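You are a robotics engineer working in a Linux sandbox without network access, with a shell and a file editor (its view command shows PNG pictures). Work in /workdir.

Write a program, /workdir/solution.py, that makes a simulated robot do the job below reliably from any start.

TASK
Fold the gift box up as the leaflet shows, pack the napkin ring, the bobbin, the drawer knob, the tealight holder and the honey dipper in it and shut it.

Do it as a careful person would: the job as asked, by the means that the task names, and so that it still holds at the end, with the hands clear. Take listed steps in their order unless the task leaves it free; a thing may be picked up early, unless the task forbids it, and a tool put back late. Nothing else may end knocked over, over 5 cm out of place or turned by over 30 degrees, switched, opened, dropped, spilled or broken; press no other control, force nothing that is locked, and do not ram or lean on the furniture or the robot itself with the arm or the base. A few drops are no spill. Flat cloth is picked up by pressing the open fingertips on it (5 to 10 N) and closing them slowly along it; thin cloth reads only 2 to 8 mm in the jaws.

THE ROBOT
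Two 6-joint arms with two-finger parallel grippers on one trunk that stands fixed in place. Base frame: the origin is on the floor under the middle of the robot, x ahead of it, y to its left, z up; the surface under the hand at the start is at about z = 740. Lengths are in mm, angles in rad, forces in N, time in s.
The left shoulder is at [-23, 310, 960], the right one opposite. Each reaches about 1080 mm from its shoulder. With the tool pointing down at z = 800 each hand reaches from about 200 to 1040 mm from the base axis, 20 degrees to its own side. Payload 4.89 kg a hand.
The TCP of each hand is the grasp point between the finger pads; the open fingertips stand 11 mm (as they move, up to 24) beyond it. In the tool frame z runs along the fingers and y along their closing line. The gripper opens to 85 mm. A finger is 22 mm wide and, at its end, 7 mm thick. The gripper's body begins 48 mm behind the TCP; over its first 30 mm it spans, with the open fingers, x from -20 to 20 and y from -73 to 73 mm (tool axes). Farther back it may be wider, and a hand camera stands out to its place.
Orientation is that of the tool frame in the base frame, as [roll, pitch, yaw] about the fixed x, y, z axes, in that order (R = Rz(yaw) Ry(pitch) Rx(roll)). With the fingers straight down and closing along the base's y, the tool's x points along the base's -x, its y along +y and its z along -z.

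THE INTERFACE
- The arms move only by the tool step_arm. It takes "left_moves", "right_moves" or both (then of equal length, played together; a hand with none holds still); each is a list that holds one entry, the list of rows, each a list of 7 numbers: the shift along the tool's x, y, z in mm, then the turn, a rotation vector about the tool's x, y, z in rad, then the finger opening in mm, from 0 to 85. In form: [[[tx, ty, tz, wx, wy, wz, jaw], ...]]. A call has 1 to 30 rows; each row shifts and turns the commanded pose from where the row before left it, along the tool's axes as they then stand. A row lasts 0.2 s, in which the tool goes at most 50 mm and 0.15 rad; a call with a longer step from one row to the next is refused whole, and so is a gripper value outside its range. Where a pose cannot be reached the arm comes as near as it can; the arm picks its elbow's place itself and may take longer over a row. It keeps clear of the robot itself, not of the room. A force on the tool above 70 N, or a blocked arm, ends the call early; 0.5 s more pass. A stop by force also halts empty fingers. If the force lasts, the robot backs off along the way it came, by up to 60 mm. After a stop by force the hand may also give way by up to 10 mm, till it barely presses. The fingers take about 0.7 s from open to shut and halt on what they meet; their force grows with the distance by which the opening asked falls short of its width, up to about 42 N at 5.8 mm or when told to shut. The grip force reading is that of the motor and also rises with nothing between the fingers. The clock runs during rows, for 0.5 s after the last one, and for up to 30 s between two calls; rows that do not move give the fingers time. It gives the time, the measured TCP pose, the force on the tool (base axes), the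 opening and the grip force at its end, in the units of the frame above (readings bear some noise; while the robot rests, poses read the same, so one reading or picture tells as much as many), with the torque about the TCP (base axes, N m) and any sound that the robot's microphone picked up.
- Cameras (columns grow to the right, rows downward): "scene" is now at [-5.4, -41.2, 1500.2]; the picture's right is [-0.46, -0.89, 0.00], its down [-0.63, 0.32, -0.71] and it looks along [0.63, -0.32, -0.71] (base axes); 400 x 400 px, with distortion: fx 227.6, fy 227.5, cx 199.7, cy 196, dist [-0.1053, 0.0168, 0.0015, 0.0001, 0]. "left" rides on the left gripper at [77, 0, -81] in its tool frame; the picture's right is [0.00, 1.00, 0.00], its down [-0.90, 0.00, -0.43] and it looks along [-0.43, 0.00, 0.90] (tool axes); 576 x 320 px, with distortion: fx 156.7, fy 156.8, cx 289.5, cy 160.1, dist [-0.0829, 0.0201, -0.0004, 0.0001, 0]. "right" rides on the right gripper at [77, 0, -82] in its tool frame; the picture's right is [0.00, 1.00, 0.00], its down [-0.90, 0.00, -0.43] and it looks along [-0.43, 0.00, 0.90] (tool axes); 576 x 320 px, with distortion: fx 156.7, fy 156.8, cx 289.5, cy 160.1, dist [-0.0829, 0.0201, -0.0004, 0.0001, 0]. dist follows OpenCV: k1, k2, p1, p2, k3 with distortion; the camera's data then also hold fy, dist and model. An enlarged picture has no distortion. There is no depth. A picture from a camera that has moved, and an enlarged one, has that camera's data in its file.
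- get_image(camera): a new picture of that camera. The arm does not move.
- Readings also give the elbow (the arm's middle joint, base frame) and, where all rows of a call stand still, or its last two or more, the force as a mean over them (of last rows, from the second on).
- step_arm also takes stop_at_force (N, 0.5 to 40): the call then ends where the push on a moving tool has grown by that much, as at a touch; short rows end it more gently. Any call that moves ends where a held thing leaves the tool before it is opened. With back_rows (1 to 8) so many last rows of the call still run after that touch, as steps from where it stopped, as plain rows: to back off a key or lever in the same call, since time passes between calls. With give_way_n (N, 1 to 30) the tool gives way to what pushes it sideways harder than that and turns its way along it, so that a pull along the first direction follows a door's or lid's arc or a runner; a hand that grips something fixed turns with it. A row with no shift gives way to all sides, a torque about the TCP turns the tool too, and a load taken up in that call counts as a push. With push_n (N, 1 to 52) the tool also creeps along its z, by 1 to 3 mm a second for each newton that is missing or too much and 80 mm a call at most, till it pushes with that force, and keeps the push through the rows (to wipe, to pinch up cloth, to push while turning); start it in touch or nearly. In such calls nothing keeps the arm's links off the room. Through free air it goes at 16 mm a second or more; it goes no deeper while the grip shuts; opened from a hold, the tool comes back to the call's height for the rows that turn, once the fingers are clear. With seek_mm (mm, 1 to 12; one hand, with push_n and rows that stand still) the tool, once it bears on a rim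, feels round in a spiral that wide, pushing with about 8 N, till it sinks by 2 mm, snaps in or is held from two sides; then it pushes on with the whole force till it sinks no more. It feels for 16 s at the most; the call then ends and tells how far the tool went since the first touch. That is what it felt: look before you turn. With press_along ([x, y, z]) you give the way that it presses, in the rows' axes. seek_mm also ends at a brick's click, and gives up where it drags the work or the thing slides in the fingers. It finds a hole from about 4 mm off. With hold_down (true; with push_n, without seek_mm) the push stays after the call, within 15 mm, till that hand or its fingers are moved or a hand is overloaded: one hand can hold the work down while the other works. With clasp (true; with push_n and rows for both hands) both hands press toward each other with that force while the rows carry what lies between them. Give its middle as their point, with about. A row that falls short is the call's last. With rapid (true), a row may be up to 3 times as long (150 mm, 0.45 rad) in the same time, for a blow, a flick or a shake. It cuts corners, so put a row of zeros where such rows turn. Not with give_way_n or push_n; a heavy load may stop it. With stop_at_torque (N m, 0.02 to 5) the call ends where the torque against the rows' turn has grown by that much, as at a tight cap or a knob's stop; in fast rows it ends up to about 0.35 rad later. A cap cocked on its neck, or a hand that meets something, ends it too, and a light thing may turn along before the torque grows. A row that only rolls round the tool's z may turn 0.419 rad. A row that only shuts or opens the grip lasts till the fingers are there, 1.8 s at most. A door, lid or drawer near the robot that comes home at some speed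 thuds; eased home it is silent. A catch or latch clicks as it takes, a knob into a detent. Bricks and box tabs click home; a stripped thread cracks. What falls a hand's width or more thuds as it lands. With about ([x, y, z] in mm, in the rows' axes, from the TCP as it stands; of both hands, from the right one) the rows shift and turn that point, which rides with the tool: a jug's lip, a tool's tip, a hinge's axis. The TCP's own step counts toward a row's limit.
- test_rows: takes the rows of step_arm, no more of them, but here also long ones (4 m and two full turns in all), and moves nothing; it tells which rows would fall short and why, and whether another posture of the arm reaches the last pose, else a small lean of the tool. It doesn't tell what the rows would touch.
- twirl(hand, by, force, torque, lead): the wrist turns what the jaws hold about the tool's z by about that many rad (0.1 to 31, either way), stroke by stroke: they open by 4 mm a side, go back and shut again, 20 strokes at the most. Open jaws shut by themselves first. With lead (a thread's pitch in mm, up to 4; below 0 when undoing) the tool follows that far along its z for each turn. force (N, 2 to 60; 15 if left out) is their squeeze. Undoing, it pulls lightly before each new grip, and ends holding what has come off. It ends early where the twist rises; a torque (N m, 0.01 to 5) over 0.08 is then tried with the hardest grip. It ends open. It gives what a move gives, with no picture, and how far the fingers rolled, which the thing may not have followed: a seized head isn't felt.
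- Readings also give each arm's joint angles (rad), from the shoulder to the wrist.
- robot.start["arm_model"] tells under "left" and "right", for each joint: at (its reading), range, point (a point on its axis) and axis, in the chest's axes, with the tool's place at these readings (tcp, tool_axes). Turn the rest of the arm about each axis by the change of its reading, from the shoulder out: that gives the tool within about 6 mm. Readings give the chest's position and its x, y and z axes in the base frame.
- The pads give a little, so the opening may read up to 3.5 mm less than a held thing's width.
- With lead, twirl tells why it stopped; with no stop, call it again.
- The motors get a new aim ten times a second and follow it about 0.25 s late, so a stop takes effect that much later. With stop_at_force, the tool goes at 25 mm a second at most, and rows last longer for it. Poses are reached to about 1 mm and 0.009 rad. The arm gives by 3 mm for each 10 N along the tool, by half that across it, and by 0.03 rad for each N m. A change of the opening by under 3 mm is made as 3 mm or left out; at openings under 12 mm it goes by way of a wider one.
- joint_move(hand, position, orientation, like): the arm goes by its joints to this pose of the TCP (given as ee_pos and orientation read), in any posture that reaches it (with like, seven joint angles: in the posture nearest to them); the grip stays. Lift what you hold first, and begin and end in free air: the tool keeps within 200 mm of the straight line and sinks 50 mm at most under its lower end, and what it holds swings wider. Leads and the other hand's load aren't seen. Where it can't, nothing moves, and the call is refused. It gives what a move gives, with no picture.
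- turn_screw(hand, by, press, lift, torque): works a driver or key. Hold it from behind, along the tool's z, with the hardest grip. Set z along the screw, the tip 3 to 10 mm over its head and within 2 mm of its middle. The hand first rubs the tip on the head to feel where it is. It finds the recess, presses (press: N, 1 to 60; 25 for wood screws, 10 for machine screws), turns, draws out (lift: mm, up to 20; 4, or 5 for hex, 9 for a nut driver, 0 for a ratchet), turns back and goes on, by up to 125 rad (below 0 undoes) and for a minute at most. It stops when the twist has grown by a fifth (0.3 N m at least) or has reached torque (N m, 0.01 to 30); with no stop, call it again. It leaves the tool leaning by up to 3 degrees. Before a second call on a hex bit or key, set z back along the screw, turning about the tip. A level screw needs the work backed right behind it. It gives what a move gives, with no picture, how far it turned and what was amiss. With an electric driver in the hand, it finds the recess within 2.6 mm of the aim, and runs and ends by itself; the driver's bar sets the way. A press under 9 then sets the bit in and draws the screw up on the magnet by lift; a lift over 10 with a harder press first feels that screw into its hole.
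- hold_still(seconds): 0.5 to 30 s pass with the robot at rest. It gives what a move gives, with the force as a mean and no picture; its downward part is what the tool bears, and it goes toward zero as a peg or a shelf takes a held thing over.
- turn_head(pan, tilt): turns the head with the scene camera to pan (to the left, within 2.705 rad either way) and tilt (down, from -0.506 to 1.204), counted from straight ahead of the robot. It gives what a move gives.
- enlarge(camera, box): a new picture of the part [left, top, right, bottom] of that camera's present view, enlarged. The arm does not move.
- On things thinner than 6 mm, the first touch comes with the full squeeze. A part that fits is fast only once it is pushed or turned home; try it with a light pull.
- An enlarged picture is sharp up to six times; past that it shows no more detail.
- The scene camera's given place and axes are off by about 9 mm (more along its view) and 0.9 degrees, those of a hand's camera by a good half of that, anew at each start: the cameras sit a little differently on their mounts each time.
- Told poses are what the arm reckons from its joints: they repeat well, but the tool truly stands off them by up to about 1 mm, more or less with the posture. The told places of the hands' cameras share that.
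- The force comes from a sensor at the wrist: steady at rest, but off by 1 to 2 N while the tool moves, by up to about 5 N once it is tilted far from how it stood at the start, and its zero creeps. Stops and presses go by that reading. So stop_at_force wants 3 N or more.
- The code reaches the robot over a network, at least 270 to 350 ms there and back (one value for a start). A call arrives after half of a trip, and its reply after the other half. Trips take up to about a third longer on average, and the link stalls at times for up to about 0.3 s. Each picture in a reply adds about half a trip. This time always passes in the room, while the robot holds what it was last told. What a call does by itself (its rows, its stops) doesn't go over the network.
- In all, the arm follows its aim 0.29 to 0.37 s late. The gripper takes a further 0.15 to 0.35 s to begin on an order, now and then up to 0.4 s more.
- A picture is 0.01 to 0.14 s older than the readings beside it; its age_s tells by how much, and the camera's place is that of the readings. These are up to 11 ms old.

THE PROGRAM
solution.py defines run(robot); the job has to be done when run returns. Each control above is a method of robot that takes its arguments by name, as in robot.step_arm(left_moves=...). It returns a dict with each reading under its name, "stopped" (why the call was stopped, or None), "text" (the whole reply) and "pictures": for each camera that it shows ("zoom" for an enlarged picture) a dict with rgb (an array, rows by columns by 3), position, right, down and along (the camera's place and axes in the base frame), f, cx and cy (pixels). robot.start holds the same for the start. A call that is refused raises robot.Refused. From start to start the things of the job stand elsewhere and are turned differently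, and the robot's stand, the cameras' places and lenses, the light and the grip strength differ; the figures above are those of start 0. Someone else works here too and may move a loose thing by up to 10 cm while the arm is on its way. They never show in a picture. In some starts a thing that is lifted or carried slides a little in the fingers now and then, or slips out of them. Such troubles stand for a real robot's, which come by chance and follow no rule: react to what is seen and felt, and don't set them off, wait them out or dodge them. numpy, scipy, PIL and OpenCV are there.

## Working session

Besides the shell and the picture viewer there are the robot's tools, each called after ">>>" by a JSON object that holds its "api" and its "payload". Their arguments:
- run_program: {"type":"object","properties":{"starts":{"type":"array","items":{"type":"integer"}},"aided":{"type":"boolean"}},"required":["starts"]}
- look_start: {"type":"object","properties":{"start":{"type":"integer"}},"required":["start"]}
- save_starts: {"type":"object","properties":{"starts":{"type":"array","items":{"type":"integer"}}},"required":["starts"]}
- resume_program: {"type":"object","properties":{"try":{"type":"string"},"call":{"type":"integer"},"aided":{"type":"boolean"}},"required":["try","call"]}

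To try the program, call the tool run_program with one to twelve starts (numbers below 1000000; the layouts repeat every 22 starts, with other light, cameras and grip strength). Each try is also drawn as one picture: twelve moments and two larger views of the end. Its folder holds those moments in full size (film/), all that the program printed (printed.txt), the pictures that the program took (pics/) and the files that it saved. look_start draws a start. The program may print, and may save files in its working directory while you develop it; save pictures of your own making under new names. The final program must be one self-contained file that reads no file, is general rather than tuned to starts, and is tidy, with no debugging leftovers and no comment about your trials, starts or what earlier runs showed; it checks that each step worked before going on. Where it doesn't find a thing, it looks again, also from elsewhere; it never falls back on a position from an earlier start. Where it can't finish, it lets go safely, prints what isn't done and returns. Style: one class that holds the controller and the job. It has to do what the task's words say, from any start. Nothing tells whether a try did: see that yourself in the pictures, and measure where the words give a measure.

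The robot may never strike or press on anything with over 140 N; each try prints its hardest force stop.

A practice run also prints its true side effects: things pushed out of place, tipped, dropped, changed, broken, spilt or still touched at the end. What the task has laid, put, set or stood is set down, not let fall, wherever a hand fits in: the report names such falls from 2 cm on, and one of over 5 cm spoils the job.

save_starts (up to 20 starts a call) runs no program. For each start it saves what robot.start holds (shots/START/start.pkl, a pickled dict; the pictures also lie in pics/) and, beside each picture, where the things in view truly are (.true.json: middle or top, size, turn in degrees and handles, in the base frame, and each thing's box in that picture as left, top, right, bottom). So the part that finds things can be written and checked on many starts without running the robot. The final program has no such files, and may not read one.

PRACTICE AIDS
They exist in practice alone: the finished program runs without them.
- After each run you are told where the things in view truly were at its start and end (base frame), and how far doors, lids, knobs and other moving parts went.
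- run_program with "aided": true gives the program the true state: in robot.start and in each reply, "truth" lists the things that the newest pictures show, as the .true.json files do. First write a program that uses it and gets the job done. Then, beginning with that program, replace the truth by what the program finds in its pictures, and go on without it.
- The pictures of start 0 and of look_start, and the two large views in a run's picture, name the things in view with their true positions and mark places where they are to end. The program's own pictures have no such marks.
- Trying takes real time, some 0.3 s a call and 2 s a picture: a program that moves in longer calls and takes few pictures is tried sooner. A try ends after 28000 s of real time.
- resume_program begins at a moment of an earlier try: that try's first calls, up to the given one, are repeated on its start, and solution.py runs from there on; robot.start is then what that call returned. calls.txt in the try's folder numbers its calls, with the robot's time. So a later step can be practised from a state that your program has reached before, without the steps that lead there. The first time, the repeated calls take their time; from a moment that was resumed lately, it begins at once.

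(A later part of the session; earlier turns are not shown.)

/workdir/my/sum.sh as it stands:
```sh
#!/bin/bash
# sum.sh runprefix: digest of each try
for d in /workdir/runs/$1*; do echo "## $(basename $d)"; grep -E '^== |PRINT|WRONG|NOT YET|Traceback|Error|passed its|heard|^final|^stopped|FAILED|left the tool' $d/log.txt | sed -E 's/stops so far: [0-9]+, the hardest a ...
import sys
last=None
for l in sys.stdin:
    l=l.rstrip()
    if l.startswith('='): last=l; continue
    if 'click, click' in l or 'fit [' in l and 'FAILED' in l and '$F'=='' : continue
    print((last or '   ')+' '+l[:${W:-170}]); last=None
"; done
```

>>> {"api": "run_program", "payload": {"starts": [800007,800008,800009,800010,800011,800012,800013], "aided": true}}

```text
start 800007: the program ran to its end; ended at 941 s after 361 calls; force stops 0; side effects: none; picture: runs/119_start800007/film.png
truly, at the start (base frame, mm): gift box middle [703.0, 302.0, 741.0], turned 33.0 degrees; napkin ring middle [835.0, 62.0, 751.0], turned -70.0 degrees; gift box inside top [702.0, 303.0, 743.0], turned 33.0 degrees; bobbin middle [1040.0, 184.0, 752.0], turned 117.0 degrees; drawer knob middle [972.0, 322.0, 752.0], turned 37.0 degrees; tealight holder middle [908.0, 397.0, 751.0], turned 89.0 degrees; honey dipper middle [949.0, 127.0, 751.0], turned -150.0 degrees; gift box left back ear middle [533.0, 342.0, 741.0], turned to 0.0 degrees (shut 90.0, open 0.0); gift box left lid wing middle [474.0, 451.0, 741.0], turned to 0.0 degrees (shut 90.0, open 0.0); gift box back wall middle [634.0, 408.0, 741.0], turned to -0.0 degrees (shut 90.0, open 0.0); gift box lid middle [569.0, 509.0, 741.0], turned to 0.0 degrees (shut 90.0, open 0.0); gift box left front ear middle [670.0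, 130.0, 741.0], turned to -0.0 degrees (shut 90.0, open 0.0); gift box left side middle [601.0, 237.0, 741.0], turned to 0.0 degrees (shut 90.0, open 0.0); gift box right back ear middle [736.0, 473.0, 741.0], turned to 0.0 degrees (shut 90.0, open 0.0); gift box right lid wing middle [660.0, 572.0, 741.0], turned to 0.0 degrees (shut 90.0, open 0.0); gift box lid flap middle [506.0, 606.0, 741.0], turned to 0.0 degrees (shut 90.0, open 0.0)
truly, at the end (base frame, mm): gift box middle [644.0, 288.0, 741.0], turned 45.0 degrees; napkin ring middle [663.0, 322.0, 754.0], turned -71.0 degrees; gift box inside top [643.0, 289.0, 743.0], turned 45.0 degrees; bobbin middle [663.0, 230.0, 755.0], turned 58.0 degrees; drawer knob middle [698.0, 280.0, 755.0], turned 36.0 degrees; tealight holder middle [601.0, 260.0, 754.0], turned 27.0 degrees
truly, parts that move: gift box left back ear turns from 90 (shut) to 0 (open) degrees: 0 at the start, -74.7 to 158.7 on the way, 89.5 at the end; gift box left lid wing turns from 90 (shut) to 0 (open) degrees: 0 at the start, 0 to 171.6 on the way, 97.1 at the end; gift box back wall turns from 90 (shut) to 0 (open) degrees: -0 at the start, -0 to 90.5 on the way, 88.7 at the end; gift box lid turns from 90 (shut) to 0 (open) degrees: 0 at the start, -2.6 to 91.5 on the way, 91.5 at the end; gift box left front ear turns from 90 (shut) to 0 (open) degrees: -0 at the start, -74.8 to 144.2 on the way, 89.6 at the end; gift box left side turns from 90 (shut) to 0 (open) degrees: 0 at the start, 0 to 159.6 on the way, 89.2 at the end; gift box right back ear turns from 90 (shut) to 0 (open) degrees: 0 at the start, -78.9 to 159.8 on the way, 89.5 at the end; gift box right lid wing turns from 90 (shut) to 0 (open) degrees: 0 at the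 start, 0 to 172 on the way, 96.8 at the end
washed out: left
The box is folded, packed and shut.

start 800008: the program ran to its end; ended at 746 s after 292 calls; force stops 0; side effects: none; picture: runs/119_start800008/film.png
truly, at the start (base frame, mm): gift box middle [631.0, -224.0, 742.0], turned 11.0 degrees; napkin ring middle [700.0, -628.0, 751.0], turned -143.0 degrees; gift box inside top [631.0, -222.0, 743.0], turned 11.0 degrees; bobbin middle [533.0, -509.0, 752.0], turned -94.0 degrees; drawer knob middle [722.0, -516.0, 752.0], turned 5.0 degrees; tealight holder middle [903.0, -484.0, 751.0], turned 19.0 degrees; honey dipper middle [893.0, -601.0, 751.0], turned 82.0 degrees; gift box lid middle [584.0, 18.0, 741.0], turned to 0.1 degrees (shut 90.0, open 0.0); gift box back wall middle [607.0, -100.0, 742.0], turned to -0.1 degrees (shut 90.0, open 0.0); gift box left lid wing middle [474.0, 0.0, 741.0], turned to 0.0 degrees (shut 90.0, open 0.0); gift box left back ear middle [489.0, -124.0, 742.0], turned to -0.0 degrees (shut 90.0, open 0.0); gift box right lid wing middle [692.0, 43.0, 741.0], turned to 0.0 degrees (shut 90.0, open 0.0); gift box right back ear middle [725.0, -78.0, 742.0], turned to -0.0 degrees (shut 90.0, open 0.0); gift box lid flap middle [561.0, 132.0, 741.0], turned to -0.0 degrees (shut 90.0, open 0.0); gift box left front ear middle [537.0, -372.0, 742.0], turned to -0.0 degrees (shut 90.0, open 0.0); gift box left side middle [512.0, -247.0, 742.0], turned to -0.0 degrees (shut 90.0, open 0.0)
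truly, at the end (base frame, mm): gift box middle [574.0, -161.0, 741.0], turned 1.0 degrees; napkin ring middle [616.0, -154.0, 754.0], turned -93.0 degrees; gift box inside top [574.0, -159.0, 743.0], turned 1.0 degrees; bobbin middle [544.0, -212.0, 755.0], turned 4.0 degrees; drawer knob middle [611.0, -204.0, 755.0], turned 77.0 degrees; tealight holder middle [525.0, -156.0, 754.0], turned 64.0 degrees; honey dipper middle [577.0, -94.0, 754.0], turned -180.0 degrees; vane middle [545.0, 433.0, 768.0], turned -90.0 degrees; vane hub middle [570.0, 605.0, 749.0], turned -90.0 degrees; vane middle [601.0, 433.0, 768.0], turned -90.0 degrees
truly, parts that move: gift box lid turns from 90 (shut) to 0 (open) degrees: 0.1 at the start, -2.5 to 92.4 on the way, 92.4 at the end; gift box back wall turns from 90 (shut) to 0 (open) degrees: -0.1 at the start, -0.1 to 90.5 on the way, 88.2 at the end; gift box left lid wing turns from 90 (shut) to 0 (open) degrees: 0 at the start, 0 to 169.8 on the way, 96.2 at the end; gift box left back ear turns from 90 (shut) to 0 (open) degrees: -0 at the start, -74.5 to 159.6 on the way, 89.5 at the end; gift box right lid wing turns from 90 (shut) to 0 (open) degrees: 0 at the start, 0 to 172 on the way, 96.8 at the end; gift box right back ear turns from 90 (shut) to 0 (open) degrees: -0 at the start, -78 to 156.4 on the way, 89.5 at the end; gift box lid flap turns from 90 (shut) to 0 (open) degrees: -0 at the start, -0 to 129.9 on the way, 87.5 at the end; gift box left front ear turns from 90 (shut) to 0 (open) degrees: -0 at the start, -74.6 to 142.5 on the way, 89.6 at the end
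washed out: left
The box is folded, packed and shut.

start 800009: the program ran to its end; ended at 1485 s after 630 calls; force stops 0; side effects: none; picture: runs/119_start800009/film.png
truly, at the start (base frame, mm): gift box middle [645.0, 525.0, 742.0], turned 90.0 degrees; napkin ring middle [965.0, 378.0, 751.0], turned -121.0 degrees; gift box inside top [643.0, 525.0, 743.0], turned 90.0 degrees; bobbin middle [815.0, 161.0, 752.0], turned 18.0 degrees; drawer knob middle [1050.0, 190.0, 752.0], turned 20.0 degrees; tealight holder middle [887.0, 342.0, 751.0], turned -85.0 degrees; honey dipper middle [896.0, 135.0, 751.0], turned 70.0 degrees; gift box left lid wing middle [395.0, 416.0, 741.0], turned to 0.0 degrees (shut 90.0, open 0.0); gift box lid middle [398.0, 527.0, 741.0], turned to 0.1 degrees (shut 90.0, open 0.0); gift box left back ear middle [519.0, 406.0, 742.0], turned to -0.0 degrees (shut 90.0, open 0.0); gift box back wall middle [519.0, 526.0, 742.0], turned to -0.1 degrees (shut 90.0, open 0.0); gift box lid flap middle [282.0, 527.0, 741.0], turned to -0.0 degrees (shut 90.0, open 0.0); gift box right lid wing middle [396.0, 638.0, 741.0], turned to 0.0 degrees (shut 90.0, open 0.0); gift box right back ear middle [520.0, 647.0, 742.0], turned to -0.0 degrees (shut 90.0, open 0.0); gift box left side middle [644.0, 405.0, 742.0], turned to -0.0 degrees (shut 90.0, open 0.0); gift box right side middle [645.0, 646.0, 742.0], turned to -0.0 degrees (shut 90.0, open 0.0)
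truly, at the end (base frame, mm): gift box middle [654.0, 349.0, 741.0], turned 46.0 degrees; napkin ring middle [673.0, 384.0, 754.0], turned -119.0 degrees; gift box inside top [653.0, 350.0, 743.0], turned 46.0 degrees; drawer knob middle [717.0, 342.0, 755.0], turned 22.0 degrees; tealight holder middle [622.0, 331.0, 754.0], turned -128.0 degrees; honey dipper middle [604.0, 388.0, 754.0], turned 44.0 degrees; gift box back wall middle [581.0, 420.0, 766.0], turned to 87.9 degrees (shut 90.0, open 0.0); gift box left back ear middle [535.0, 367.0, 766.0], turned to 89.4 degrees (shut 90.0, open 0.0); gift box right back ear middle [632.0, 468.0, 766.0], turned to 89.4 degrees (shut 90.0, open 0.0)
truly, parts that move: gift box left lid wing turns from 90 (shut) to 0 (open) degrees: 0 at the start, 0 to 170.2 on the way, 95.1 at the end; gift box lid turns from 90 (shut) to 0 (open) degrees: 0.1 at the start, -2.1 to 92.4 on the way, 92.4 at the end; gift box left back ear turns from 90 (shut) to 0 (open) degrees: -0 at the start, -75.6 to 159.5 on the way, 89.4 at the end; gift box back wall turns from 90 (shut) to 0 (open) degrees: -0.1 at the start, -0.1 to 91.6 on the way, 87.9 at the end; gift box lid flap turns from 90 (shut) to 0 (open) degrees: -0 at the start, -0 to 129.9 on the way, 87.3 at the end; gift box right lid wing turns from 90 (shut) to 0 (open) degrees: 0 at the start, 0 to 172 on the way, 97.2 at the end; gift box right back ear turns from 90 (shut) to 0 (open) degrees: -0 at the start, -78.9 to 157.2 on the way, 89.4 at the end; gift box left side turns from 90 (shut) to 0 (open) degrees: -0 at the start, -0 to 159.9 on the way, 89.3 at the end
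washed out: left
Trying again: not all the things are to be seen.
Trying again: not all the things are to be seen.
Trying again: the box is not where it was.
Trying again: the box is not where it was.
Trying again: not all the things are to be seen.
Trying again: not all the things are to be seen.
Trying again: not all the things are to be seen.
Trying again: not all the things are to be seen.
Trying again: not all the things are to be seen.
Trying again: not all the things are to be seen.
The box is folded, packed and shut.

start 800010: the program ran to its end; ended at 1007 s after 376 calls; force stops 0; side effects: none; picture: runs/119_start800010/film.png
truly, at the start (base frame, mm): gift box middle [690.0, 434.0, 742.0], turned 58.0 degrees; napkin ring middle [879.0, 126.0, 751.0], turned 33.0 degrees; gift box inside top [688.0, 435.0, 743.0], turned 58.0 degrees; bobbin middle [808.0, 172.0, 752.0], turned -179.0 degrees; drawer knob middle [887.0, 256.0, 752.0], turned 56.0 degrees; tealight holder middle [985.0, 297.0, 751.0], turned -122.0 degrees; honey dipper middle [987.0, 150.0, 751.0], turned -140.0 degrees; gift box left lid wing middle [419.0, 470.0, 741.0], turned to 0.0 degrees (shut 90.0, open 0.0); gift box left back ear middle [520.0, 397.0, 742.0], turned to -0.0 degrees (shut 90.0, open 0.0); gift box lid middle [480.0, 563.0, 741.0], turned to 0.1 degrees (shut 90.0, open 0.0); gift box back wall middle [582.0, 500.0, 742.0], turned to -0.1 degrees (shut 90.0, open 0.0); gift box lid flap middle [381.0, 624.0, 741.0], turned to -0.0 degrees (shut 90.0, open 0.0); gift box left side middle [626.0, 331.0, 742.0], turned to -0.0 degrees (shut 90.0, open 0.0); gift box right lid wing middle [535.0, 659.0, 741.0], turned to 0.0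 degrees (shut 90.0, open 0.0); gift box right back ear middle [646.0, 602.0, 742.0], turned to -0.0 degrees (shut 90.0, open 0.0); gift box left front ear middle [735.0, 264.0, 742.0], turned to -0.0 degrees (shut 90.0, open 0.0)
truly, at the end (base frame, mm): gift box middle [592.0, 259.0, 741.0], turned 44.0 degrees; gift box inside top [591.0, 261.0, 743.0], turned 44.0 degrees; drawer knob middle [649.0, 253.0, 755.0], turned 131.0 degrees; tealight holder middle [555.0, 239.0, 754.0], turned 149.0 degrees; honey dipper middle [548.0, 307.0, 754.0], turned 43.0 degrees; gift box right back ear middle [573.0, 378.0, 766.0], turned to 89.8 degrees (shut 90.0, open 0.0); gift box back wall middle [521.0, 332.0, 766.0], turned to 88.3 degrees (shut 90.0, open 0.0)
truly, parts that move: gift box left lid wing turns from 90 (shut) to 0 (open) degrees: 0 at the start, 0 to 172 on the way, 98.4 at the end; gift box left back ear turns from 90 (shut) to 0 (open) degrees: -0 at the start, -75.1 to 159.2 on the way, 89.8 at the end; gift box lid turns from 90 (shut) to 0 (open) degrees: 0.1 at the start, -1.8 to 93.6 on the way, 93.6 at the end; gift box back wall turns from 90 (shut) to 0 (open) degrees: -0.1 at the start, -0.1 to 90.5 on the way, 88.3 at the end; gift box lid flap turns from 90 (shut) to 0 (open) degrees: -0 at the start, -0 to 131.8 on the way, 86.3 at the end; gift box left side turns from 90 (shut) to 0 (open) degrees: -0 at the start, -0 to 159.7 on the way, 89.5 at the end; gift box right lid wing turns from 90 (shut) to 0 (open) degrees: 0 at the start, 0 to 172 on the way, 97.3 at the end; gift box right back ear turns from 90 (shut) to 0 (open) degrees: -0 at the start, -78.9 to 158.9 on the way, 89.8 at the end
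washed out: left
The box is folded, packed and shut.

start 800011: the program ran to its end; ended at 934 s after 367 calls; force stops 0; side effects: none; picture: runs/119_start800011/film.png
truly, at the start (base frame, mm): gift box middle [753.0, 306.0, 741.0], turned 39.0 degrees; napkin ring middle [921.0, 231.0, 754.0], turned 8.0 degrees; gift box inside top [752.0, 308.0, 743.0], turned 39.0 degrees; bobbin middle [955.0, 328.0, 752.0], turned 171.0 degrees; drawer knob middle [951.0, 115.0, 752.0], turned -108.0 degrees; tealight holder middle [1038.0, 282.0, 751.0], turned 34.0 degrees; honey dipper middle [774.0, 54.0, 751.0], turned 35.0 degrees; gift box left back ear middle [580.0, 329.0, 741.0], turned to 0.0 degrees (shut 90.0, open 0.0); gift box left lid wing middle [510.0, 432.0, 741.0], turned to 0.0 degrees (shut 90.0, open 0.0); gift box back wall middle [674.0, 405.0, 741.0], turned to -0.0 degrees (shut 90.0, open 0.0); gift box lid middle [599.0, 499.0, 741.0], turned to 0.0 degrees (shut 90.0, open 0.0); gift box left side middle [658.0, 231.0, 741.0], turned to 0.0 degrees (shut 90.0, open 0.0); gift box lid flap middle [526.0, 589.0, 741.0], turned to 0.0 degrees (shut 90.0, open 0.0); gift box left front ear middle [738.0, 132.0, 741.0], turned to -0.0 degrees (shut 90.0, open 0.0); gift box right lid wing middle [683.0, 571.0, 741.0], turned to 0.0 degrees (shut 90.0, open 0.0); gift box right back ear middle [768.0, 479.0, 741.0], turned to 0.0 degrees (shut 90.0, open 0.0)
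truly, at the end (base frame, mm): gift box middle [614.0, 234.0, 741.0], turned 43.0 degrees; napkin ring middle [637.0, 272.0, 754.0], turned 69.0 degrees; gift box inside top [613.0, 236.0, 743.0], turned 43.0 degrees; bobbin middle [624.0, 181.0, 755.0], turned 94.0 degrees; drawer knob middle [670.0, 228.0, 755.0], turned -107.0 degrees; tealight holder middle [580.0, 220.0, 754.0], turned -27.0 degrees; honey dipper middle [569.0, 284.0, 754.0], turned 42.0 degrees
truly, parts that move: gift box left back ear turns from 90 (shut) to 0 (open) degrees: 0 at the start, -73.6 to 160.4 on the way, 89.4 at the end; gift box left lid wing turns from 90 (shut) to 0 (open) degrees: 0 at the start, 0 to 172 on the way, 98 at the end; gift box back wall turns from 90 (shut) to 0 (open) degrees: -0 at the start, -0 to 90.5 on the way, 87.9 at the end; gift box lid turns from 90 (shut) to 0 (open) degrees: 0 at the start, -1.7 to 94 on the way, 94 at the end; gift box left side turns from 90 (shut) to 0 (open) degrees: 0 at the start, 0 to 159.3 on the way, 89.5 at the end; gift box lid flap turns from 90 (shut) to 0 (open) degrees: 0 at the start, 0 to 129.9 on the way, 85.8 at the end; gift box left front ear turns from 90 (shut) to 0 (open) degrees: -0 at the start, -73.6 to 145.2 on the way, 89.6 at the end; gift box right lid wing turns from 90 (shut) to 0 (open) degrees: 0 at the start, 0 to 172 on the way, 96.9 at the end
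washed out: left
The box is folded, packed and shut.

start 800012: the program ran to its end; ended at 813 s after 327 calls; force stops 0; side effects: none; picture: runs/119_start800012/film.png
truly, at the start (base frame, mm): gift box middle [618.0, -180.0, 741.0], turned 22.0 degrees; napkin ring middle [668.0, -522.0, 751.0], turned -101.0 degrees; gift box inside top [617.0, -178.0, 743.0], turned 22.0 degrees; bobbin middle [820.0, -599.0, 752.0], turned 119.0 degrees; drawer knob middle [853.0, -504.0, 752.0], turned -8.0 degrees; tealight holder middle [693.0, -419.0, 751.0], turned -27.0 degrees; honey dipper middle [586.0, -500.0, 751.0], turned 117.0 degrees; gift box left back ear middle [459.0, -108.0, 741.0], turned to 0.0 degrees (shut 90.0, open 0.0); gift box left lid wing middle [421.0, 10.0, 741.0], turned to 0.0 degrees (shut 90.0, open 0.0); gift box back wall middle [571.0, -63.0, 741.0], turned to -0.0 degrees (shut 90.0, open 0.0); gift box lid middle [526.0, 49.0, 741.0], turned to 0.0 degrees (shut 90.0, open 0.0); gift box left side middle [506.0, -225.0, 741.0], turned to 0.0 degrees (shut 90.0, open 0.0); gift box right back ear middle [683.0, -18.0, 741.0], turned to 0.0 degrees (shut 90.0, open 0.0); gift box lid flap middle [482.0, 156.0, 741.0], turned to 0.0 degrees (shut 90.0, open 0.0); gift box right lid wing middle [627.0, 93.0, 741.0], turned to 0.0 degrees (shut 90.0, open 0.0); gift box right side middle [729.0, -135.0, 741.0], turned to 0.0 degrees (shut 90.0, open 0.0)
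truly, at the end (base frame, mm): gift box middle [576.0, -152.0, 741.0], turned 2.0 degrees; napkin ring middle [617.0, -138.0, 754.0], turned -114.0 degrees; gift box inside top [576.0, -151.0, 743.0], turned 2.0 degrees; bobbin middle [547.0, -204.0, 755.0], turned -153.0 degrees; drawer knob middle [611.0, -194.0, 755.0], turned 65.0 degrees; tealight holder middle [534.0, -141.0, 754.0], turned 35.0 degrees; honey dipper middle [574.0, -86.0, 754.0], turned -179.0 degrees; vane middle [545.0, 483.0, 768.0], turned -90.0 degrees; vane middle [601.0, 483.0, 768.0], turned -90.0 degrees; vane hub middle [570.0, 655.0, 749.0], turned -90.0 degrees; vane middle [657.0, 483.0, 768.0], turned -90.0 degrees
truly, parts that move: gift box left back ear turns from 90 (shut) to 0 (open) degrees: 0 at the start, -74.4 to 160.4 on the way, 89.4 at the end; gift box left lid wing turns from 90 (shut) to 0 (open) degrees: 0 at the start, 0 to 172 on the way, 97.6 at the end; gift box back wall turns from 90 (shut) to 0 (open) degrees: -0 at the start, -0 to 90.5 on the way, 87.4 at the end; gift box lid turns from 90 (shut) to 0 (open) degrees: 0 at the start, -2.5 to 92.7 on the way, 92.7 at the end; gift box left side turns from 90 (shut) to 0 (open) degrees: 0 at the start, 0 to 159.5 on the way, 89.6 at the end; gift box right back ear turns from 90 (shut) to 0 (open) degrees: 0 at the start, -77.6 to 160.2 on the way, 89.4 at the end; gift box lid flap turns from 90 (shut) to 0 (open) degrees: 0 at the start, 0 to 130.6 on the way, 86.9 at the end; gift box right lid wing turns from 90 (shut) to 0 (open) degrees: 0 at the start, 0 to 172 on the way, 96.8 at the end
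washed out: left
The box is folded, packed and shut.

start 800013: the program ran to its end; ended at 937 s after 350 calls; force stops 0; side effects: none; picture: runs/119_start800013/film.png
truly, at the start (base frame, mm): gift box middle [699.0, 420.0, 742.0], turned 23.0 degrees; napkin ring middle [845.0, 39.0, 751.0], turned -7.0 degrees; gift box inside top [698.0, 421.0, 743.0], turned 23.0 degrees; bobbin middle [939.0, 270.0, 752.0], turned 171.0 degrees; tealight holder middle [1026.0, 200.0, 751.0], turned -174.0 degrees; honey dipper middle [882.0, 130.0, 751.0], turned -31.0 degrees; gift box left side middle [587.0, 373.0, 742.0], turned to -0.0 degrees (shut 90.0, open 0.0); gift box left back ear middle [539.0, 489.0, 742.0], turned to -0.0 degrees (shut 90.0, open 0.0); gift box back wall middle [650.0, 536.0, 742.0], turned to -0.1 degrees (shut 90.0, open 0.0); gift box left front ear middle [636.0, 256.0, 742.0], turned to -0.0 degrees (shut 90.0, open 0.0); gift box left lid wing middle [500.0, 608.0, 741.0], turned to 0.0 degrees (shut 90.0, open 0.0); gift box front wall middle [747.0, 304.0, 742.0], turned to -0.0 degrees (shut 90.0, open 0.0); gift box right side middle [810.0, 466.0, 742.0], turned to -0.0 degrees (shut 90.0, open 0.0); gift box lid middle [604.0, 647.0, 741.0], turned to 0.1 degrees (shut 90.0, open 0.0); gift box right back ear middle [762.0, 582.0, 742.0], turned to -0.0 degrees (shut 90.0, open 0.0); gift box wall top middle [757.0, 278.0, 742.0], turned to 0.0 degrees (shut 90.0, open 0.0)
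truly, at the end (base frame, mm): gift box middle [625.0, 310.0, 741.0], turned 42.0 degrees; napkin ring middle [646.0, 344.0, 754.0], turned -10.0 degrees; gift box inside top [624.0, 312.0, 743.0], turned 42.0 degrees; bobbin middle [646.0, 263.0, 755.0], turned 127.0 degrees; tealight holder middle [585.0, 288.0, 754.0], turned 98.0 degrees; honey dipper middle [576.0, 356.0, 754.0], turned 42.0 degrees; gift box back wall middle [556.0, 386.0, 766.0], turned to 87.4 degrees (shut 90.0, open 0.0); gift box right back ear middle [610.0, 430.0, 766.0], turned to 89.4 degrees (shut 90.0, open 0.0); gift box left back ear middle [507.0, 336.0, 766.0], turned to 89.4 degrees (shut 90.0, open 0.0)
truly, parts that move: gift box left side turns from 90 (shut) to 0 (open) degrees: -0 at the start, -0 to 159.4 on the way, 89.2 at the end; gift box left back ear turns from 90 (shut) to 0 (open) degrees: -0 at the start, -74.1 to 158.7 on the way, 89.4 at the end; gift box back wall turns from 90 (shut) to 0 (open) degrees: -0.1 at the start, -0.1 to 90.5 on the way, 87.4 at the end; gift box left front ear turns from 90 (shut) to 0 (open) degrees: -0 at the start, -74.1 to 142.4 on the way, 89.6 at the end; gift box left lid wing turns from 90 (shut) to 0 (open) degrees: 0 at the start, 0 to 172 on the way, 97.4 at the end; gift box front wall turns from 90 (shut) to 0 (open) degrees: -0 at the start, -0 to 92.7 on the way, 89.4 at the end; gift box right side turns from 90 (shut) to 0 (open) degrees: -0 at the start, -0 to 161 on the way, 89.1 at the end; gift box lid turns from 90 (shut) to 0 (open) degrees: 0.1 at the start, -2.1 to 92.9 on the way, 92.9 at the end
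washed out: left
Trying again: the box is not where it was.
The box is folded, packed and shut.
```

```bash
cd /workdir; W=140 my/sum.sh 119 | cut -c1-160; grep -nE "^== pack|^== napkin|things|refind|found|PRINT|^set|^down|lifted" runs/119_start800009/log.txt | cut -c1-150 | sed -n 1,75p
```

```text
## 119_start800007
    PRINT washed out: left
=left front ear#84  WRONG {'left front ear': (96, 74.2)}
=left back ear#106  WRONG {'left back ear': (96, 82.1), 'left side': (132, 90.4)}
=left lid wing#206  WRONG {'left lid wing': (126, 97.2)}
=back wall#221 NOT YET #234 616.1 d[ 0.1 -0.2] 0.2 BW=28 lid=-1
=shut#337 PRINT The box is folded, packed and shut.
=end#360 final #361 940.1 d[-0.1 1.1] 0.5 LBE=90 LW=97 BW=89 lid=92 LFE=90 LS=89 RBE=90 RW=97 flap=88 FW=89 RS=89 IW=90 WT=89 RFE=90
## 119_start800008
    PRINT washed out: left
=shut#268 PRINT The box is folded, packed and shut.
=end#291 final #292 745.5 d[-0.3 0.6] 0.3 lid=92 BW=88 LW=96 LBE=90 RW=97 RBE=90 flap=88 LFE=90 LS=90 RS=89 FW=89 WT=89 IW=90 RFE=90
## 119_start800009
    PRINT washed out: left
=survey#0 PRINT Trying again: not all the things are to be seen.
=survey#31 PRINT Trying again: not all the things are to be seen.
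=left side#167  WRONG {'left front ear': (96, -42.9)}
=front wall#215  ! 606.8 stopped in row 14 (left hand): the held thing left the tool
=back wall#309 PRINT Trying again: the box is not where it was.
=honey dipper#327 PRINT Trying again: the box is not where it was.
=honey dipper#352 PRINT Trying again: not all the things are to be seen.
=honey dipper#405 PRINT Trying again: not all the things are to be seen.
=tealight holder#430 PRINT Trying again: not all the things are to be seen.
=napkin ring#474 PRINT Trying again: not all the things are to be seen.
=bobbin#518 PRINT Trying again: not all the things are to be seen.
=drawer knob#562 PRINT Trying again: not all the things are to be seen.
=shut#606 PRINT The box is folded, packed and shut.
=end#629 final #630 1484.1 d[-0.8 0.2] -0.1 LW=95 lid=92 LBE=89 BW=88 flap=87 RW=97 RBE=89 LS=89 RS=89 LFE=-68 FW=89 WT=90 IW=89 RFE=90
## 119_start800010
    PRINT washed out: left
=left back ear#122  WRONG {'left back ear': (96, 82.7)}
=left lid wing#234  WRONG {'left lid wing': (117, 98.7)}
=shut#352 PRINT The box is folded, packed and shut.
=end#375 final #376 1006.1 d[-1.8 0.9] -0.2 LW=98 LBE=90 lid=94 BW=88 flap=86 LS=90 RW=97 RBE=90 LFE=90 FW=89 RS=89 IW=88 WT=91 RFE=90
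## 119_start800011
    PRINT washed out: left
=left lid wing#229  WRONG {'left lid wing': (129, 98.2)}
=shut#343 PRINT The box is folded, packed and shut.
=end#366 final #367 933.0 d[-0.7 -0.1] 0.5 LBE=89 LW=98 BW=88 lid=94 LS=90 flap=86 LFE=90 RW=97 RBE=89 FW=89 RS=89 IW=90 WT=89 RFE=90
## 119_start800012
    PRINT washed out: left
=front wall#121  ! 390.1 stopped in row 14 (right hand): the held thing left the tool
=shut#302  ! 792.3 stopped in row 3 (left hand): the held thing left the tool
    PRINT The box is folded, packed and shut.
=end#326 final #327 812.5 d[-1.4 2.1] 0.6 LBE=89 LW=98 BW=87 lid=93 LS=90 RBE=89 flap=87 RW=97 RS=90 FW=89 RFE=90 WT=94 IW=85 LFE=90
## 119_start800013
    PRINT washed out: left
=left back ear#110  WRONG {'left side': (125, 88.9), 'left back ear': (93, 81.9)}
=back wall#153 PRINT Trying again: the box is not where it was.
=shut#325  ! 914.1 stopped in row 2 (left hand): the held thing left the tool
    PRINT The box is folded, packed and shut.
=end#349 final #350 936.1 d[-0.6 -0.3] -0.2 LS=89 LBE=89 BW=87 LFE=90 LW=97 FW=89 RS=89 lid=93 RBE=89 WT=89 IW=90 RFE=90 flap=87 RW=97
1:PRINT washed out: left
4:things [0.7 1.1 0.9] #17 26.9 R [-506.1 -265.   225.4] F [0 0 0] j85 d[-1.3 -0.4] -0.2 
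5:things [0.5 0.7 1. ] #19 30.7 R [-301.3  -15.7  257.4] F [-1 -1 -1] j85 d[-1.1 -0.3] -0.1 
6:things [0.5 0.7 1. ] #19 30.7 R [-301.3  -15.7  257.4] F [-1 -1 -1] j85 d[-1.1 -0.3] -0.1 
7:things [0.3 0.5 0.9] #21 35.5 R [-561.2 -241.6  257.2] F [0 0 0] j85 d[-1.3 -0.4] -0.2 
8:things [0.3 0.5 0.9] #23 40.3 R [-133.7  220.8  220.1] F [-1  0 -1] j85 d[-1.1 -0.3] -0.1 
9:things [0.4 0.7 0.8] #25 44.1 R [-206.8  -78.5  167.5] F [-1  0 -1] j85 d[-1.  -0.2] -0.1 
10:things [0.4 0.7 0.8] #27 48.3 R [-548.2  -85.7  257.6] F [0 0 0] j85 d[-1.3 -0.4] -0.2 
11:PRINT Trying again: not all the things are to be seen.
15:things [0.8 0.8 0.9] #48 84.3 R [-506.3 -265.3  226. ] F [-1  0 -1] j85 d[-1.5 -0.4] -0.1 
16:things [0.3 0.8 0.9] #50 88.1 R [-301.5  -16.   258. ] F [-1 -1 -1] j85 d[-1.4 -0.3] -0.1 
17:things [0.3 0.8 0.9] #50 88.1 R [-301.5  -16.   258. ] F [-1 -1 -1] j85 d[-1.4 -0.3] -0.1 
18:things [0.3 0.5 0.8] #52 93.0 R [-561.3 -241.9  257.1] F [0 0 0] j85 d[-1.5 -0.4] -0.1 
19:things [0.3 0.5 0.8] #54 97.6 R [-133.1  220.1  220. ] F [-1 -1  0] j85 d[-1.4 -0.3] -0.1 
20:things [0.4 0.7 0.9] #56 101.5 R [-205.9  -78.8  167.8] F [-1 -1  0] j85 d[-1.3 -0.2] 0.0 
21:things [0.4 0.7 0.9] #58 105.7 R [-547.6  -86.1  257.7] F [0 0 0] j85 d[-1.5 -0.4] -0.1 
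22:PRINT Trying again: not all the things are to be seen.
53:things [0.5 0.7 1.1 0.8 0.7] #122 255.9 R [ -77.6 -381.3  225.3] F [ 0 -1  0] j85 d[-0.5 -1. ] -0.0 
54:   found ('honey ', array([-2.1,  2.4])) ('tealig', array([-0.5,  2. ])) ('napkin', array([0.2, 2.5])) ('bobbin', array([-1.2,  1.2])) ('drawer', a
57:refind tealight holder inf [] #123 261.3 L [ 158.9 -173.7   95.7] F [-1  0  0] j80 d[-0.5 -1.1] 0.0 
59:things [0.3] #125 266.4 R [  8.4 -88.4 218.9] F [ 0 -2  1] j85 d[-0.5 -1.1] 0.0 
60:   found ('tealig', array([0.2, 2. ]))
63:refind tealight holder 0.0 [0.3] #126 272.3 L [ 159.7 -173.8   97. ] F [0 0 0] j80 d[-0.5 -1.1] 0.0 
64:lifted   #129 279.6 L [ 159.3 -175.4  108.3] F [ 0  0 -1] j55 d[-0.5 -1.1] 0.0 
65:down     #133 289.0 L [ 234.2 -125.7   22.4] F [ 0 -1  1] j55 d[-0.4 -1. ] -0.0 
66:things [0.5] #136 298.1 R [ 38.2 -11.5 166. ] F [ 0 -2  1] j85 d[-0.5 -1.1] 0.0 
67:   found ('tealig', array([1.1, 1.4]))
68:set tealight holder [0.9 0.9 0. ] #136 298.1 R [ 38.2 -11.5 166. ] F [ 0 -2  1] j85 d[-0.5 -1.1] 0.0 
69:refind bobbin inf [] #137 304.6 L [ -24.6 -242.7  104.2] F [0 0 0] j57 d[-0.5 -1.1] 0.0 
70:things [0.5] #139 309.1 R [ -80.4 -145.5  256.9] F [ 0 -1  1] j85 d[-0.5 -1.1] 0.0 
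71:   found ('bobbin', array([1. , 0.5]))
72:refind bobbin 0.0 [0.5] #140 314.6 L [ -23.6 -244.6  104.1] F [0 0 0] j57 d[-0.5 -1.1] 0.0 
73:lifted   #143 322.6 L [ -23.2 -245.   109. ] F [ 0  0 -1] j32 d[-0.5 -1.1] 0.0 
74:down     #147 331.9 L [ 127.3 -269.7   25.5] F [0 0 1] j32 d[-0.5 -1.1] 0.0 
77:things [0.4] #150 340.4 R [  -2.7 -158.2  224.7] F [-1 -2  1] j85 d[-0.5 -1.1] 0.0 
78:   found ('bobbin', array([0.6, 2.2]))
79:set bobbin [2.1 2.3 0. ] #150 340.4 R [  -2.7 -158.2  224.7] F [-1 -2  1] j85 d[-0.5 -1.1] 0.0 
145:down     #231 586.9 L [  1.5 -77.1  59.3] F [-2 15 19] j0 hold40 d[2.2 1.4] -0.2 RS=90 LFE=-48 WT=98 IW=60 RFE=90 tab [24.5  3.6]
211:PRINT Trying again: the box is not where it was.
226:refind honey dipper inf [] #328 846.3 L [   6.9 -319.9  106. ] F [0 0 0] j47 d[ 1.4 -2.3] 0.6 
228:things [0.3] #332 854.7 R [ -90.5 -346.2  259.2] F [ 0 -2  1] j85 d[6.6 1.2] 0.1 
229:   found ('honey ', array([-0.2,  1.6]))
230:refind honey dipper 0.0 [0.3] #333 860.3 L [  10.2 -318.3  104.9] F [0 0 0] j47 d[6.3 1.3] 0.2 
231:lifted   #336 867.8 L [  10.4 -318.1  107.6] F [0 0 0] j14 d[6.3 1.3] 0.2 
233:down     #343 881.4 L [  11.1 -318.4   25.2] F [0 0 1] j14 d[6.3 1.3] 0.2 
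236:things [0.3] #348 893.5 R [ -92.1 -348.2  260. ] F [ 0 -1  0] j85 d[4.8 0.9] 0.2 
237:   found ('honey ', array([-0.5,  1.5]))
238:set honey dipper [-1.2  0.5 -0. ] #348 893.5 R [ -92.1 -348.2  260. ] F [ 0 -1  0] j85 d[4.8 0.9] 0.2 
239:PRINT Trying again: the box is not where it was.
243:things [0.4] #356 906.0 d[ 4.6 -0.6] 0.1 
244:   found ('honey ', array([-0. ,  1.3]))
246:refind honey dipper inf [] #357 912.5 L [   9.5 -318.7  105.1] F [0 0 0] j47 d[ 4.4 -0.6] 0.1 
249:things [0.3] #361 920.8 R [ -90.8 -347.3  260. ] F [ 0 -1  0] j85 d[5.3 1. ] 0.1 
250:   found ('honey ', array([-0.6,  1. ]))
252:refind honey dipper 0.0 [0.3] #362 926.4 L [   9.3 -316.3  105.1] F [0 1 0] j47 d[5.1 1. ] 0.1 
253:lifted   #365 933.9 L [   9.4 -318.   108.4] F [ 0  0 -1] j14 d[5.1 1. ] 0.1 
255:down     #371 944.9 L [ 0.9 65.6 28.8] F [0 0 0] j14 d[5.1 1. ] 0.1 
258:things [7.7] #378 959.0 d[5.  0.9] 0.1 
259:things [] #380 962.4 R [ -82.1 -377.1  226.2] F [ 0 -1  0] j85 d[5.1 0.9] 0.2 
260:things [] #382 965.5 R [-103.7  -69.6  258.5] F [ 0 -2  1] j85 d[4.9 0.9] 0.1 
261:things [] #384 969.0 R [  20.5 -354.7  103.5] F [ 1 -2  1] j85 d[5.1 0.9] 0.2 
262:things [] #386 972.5 R [-134.3 -464.2  258.3] F [ 0 -1  0] j85 d[5.  0.9] 0.2 
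264:things [7.9] #388 976.9 R [-82.8 165.3 222. ] F [ 0 -2  0] j85 d[4.8 1. ] 0.1 
266:things [7.2] #390 980.8 R [  46.4 -137.5  165.4] F [ 0 -1  0] j85 d[4.9 0.9] 0.1 
267:things [7.2] #392 984.7 d[5.1 0.9] 0.2 
268:PRINT Trying again: not all the things are to be seen.
279:things [7.8] #409 1019.0 d[5. 1.] 0.2 
280:things [] #411 1022.2 R [ -77.6 -377.1  225.5] F [ 1 -1  1] j85 d[4.9 1. ] 0.2 
281:things [] #413 1025.4 R [-99.9 -69.8 256.7] F [ 0 -1  1] j85 d[5.  0.9] 0.2 
282:things [] #415 1028.9 R [  24.8 -354.9  102.7] F [ 0 -2  1] j85 d[4.9 1. ] 0.2 
283:things [] #417 1032.5 R [-129.8 -464.7  257.8] F [ 0 -2  1] j85 d[4.9 0.9] 0.2 
284:things [7.7] #419 1037.0 R [-79.4 164.3 220.3] F [ 0 -2  0] j85 d[5.  0.9] 0.2 
285:things [6.9] #421 1041.0 R [  51.9 -136.2  167. ] F [ 0 -2  0] j85 d[5.  0.9] 0.2 
286:things [6.9] #423 1045.2 d[4.9 1. ] 0.2 
287:PRINT Trying again: not all the things are to be seen.
```

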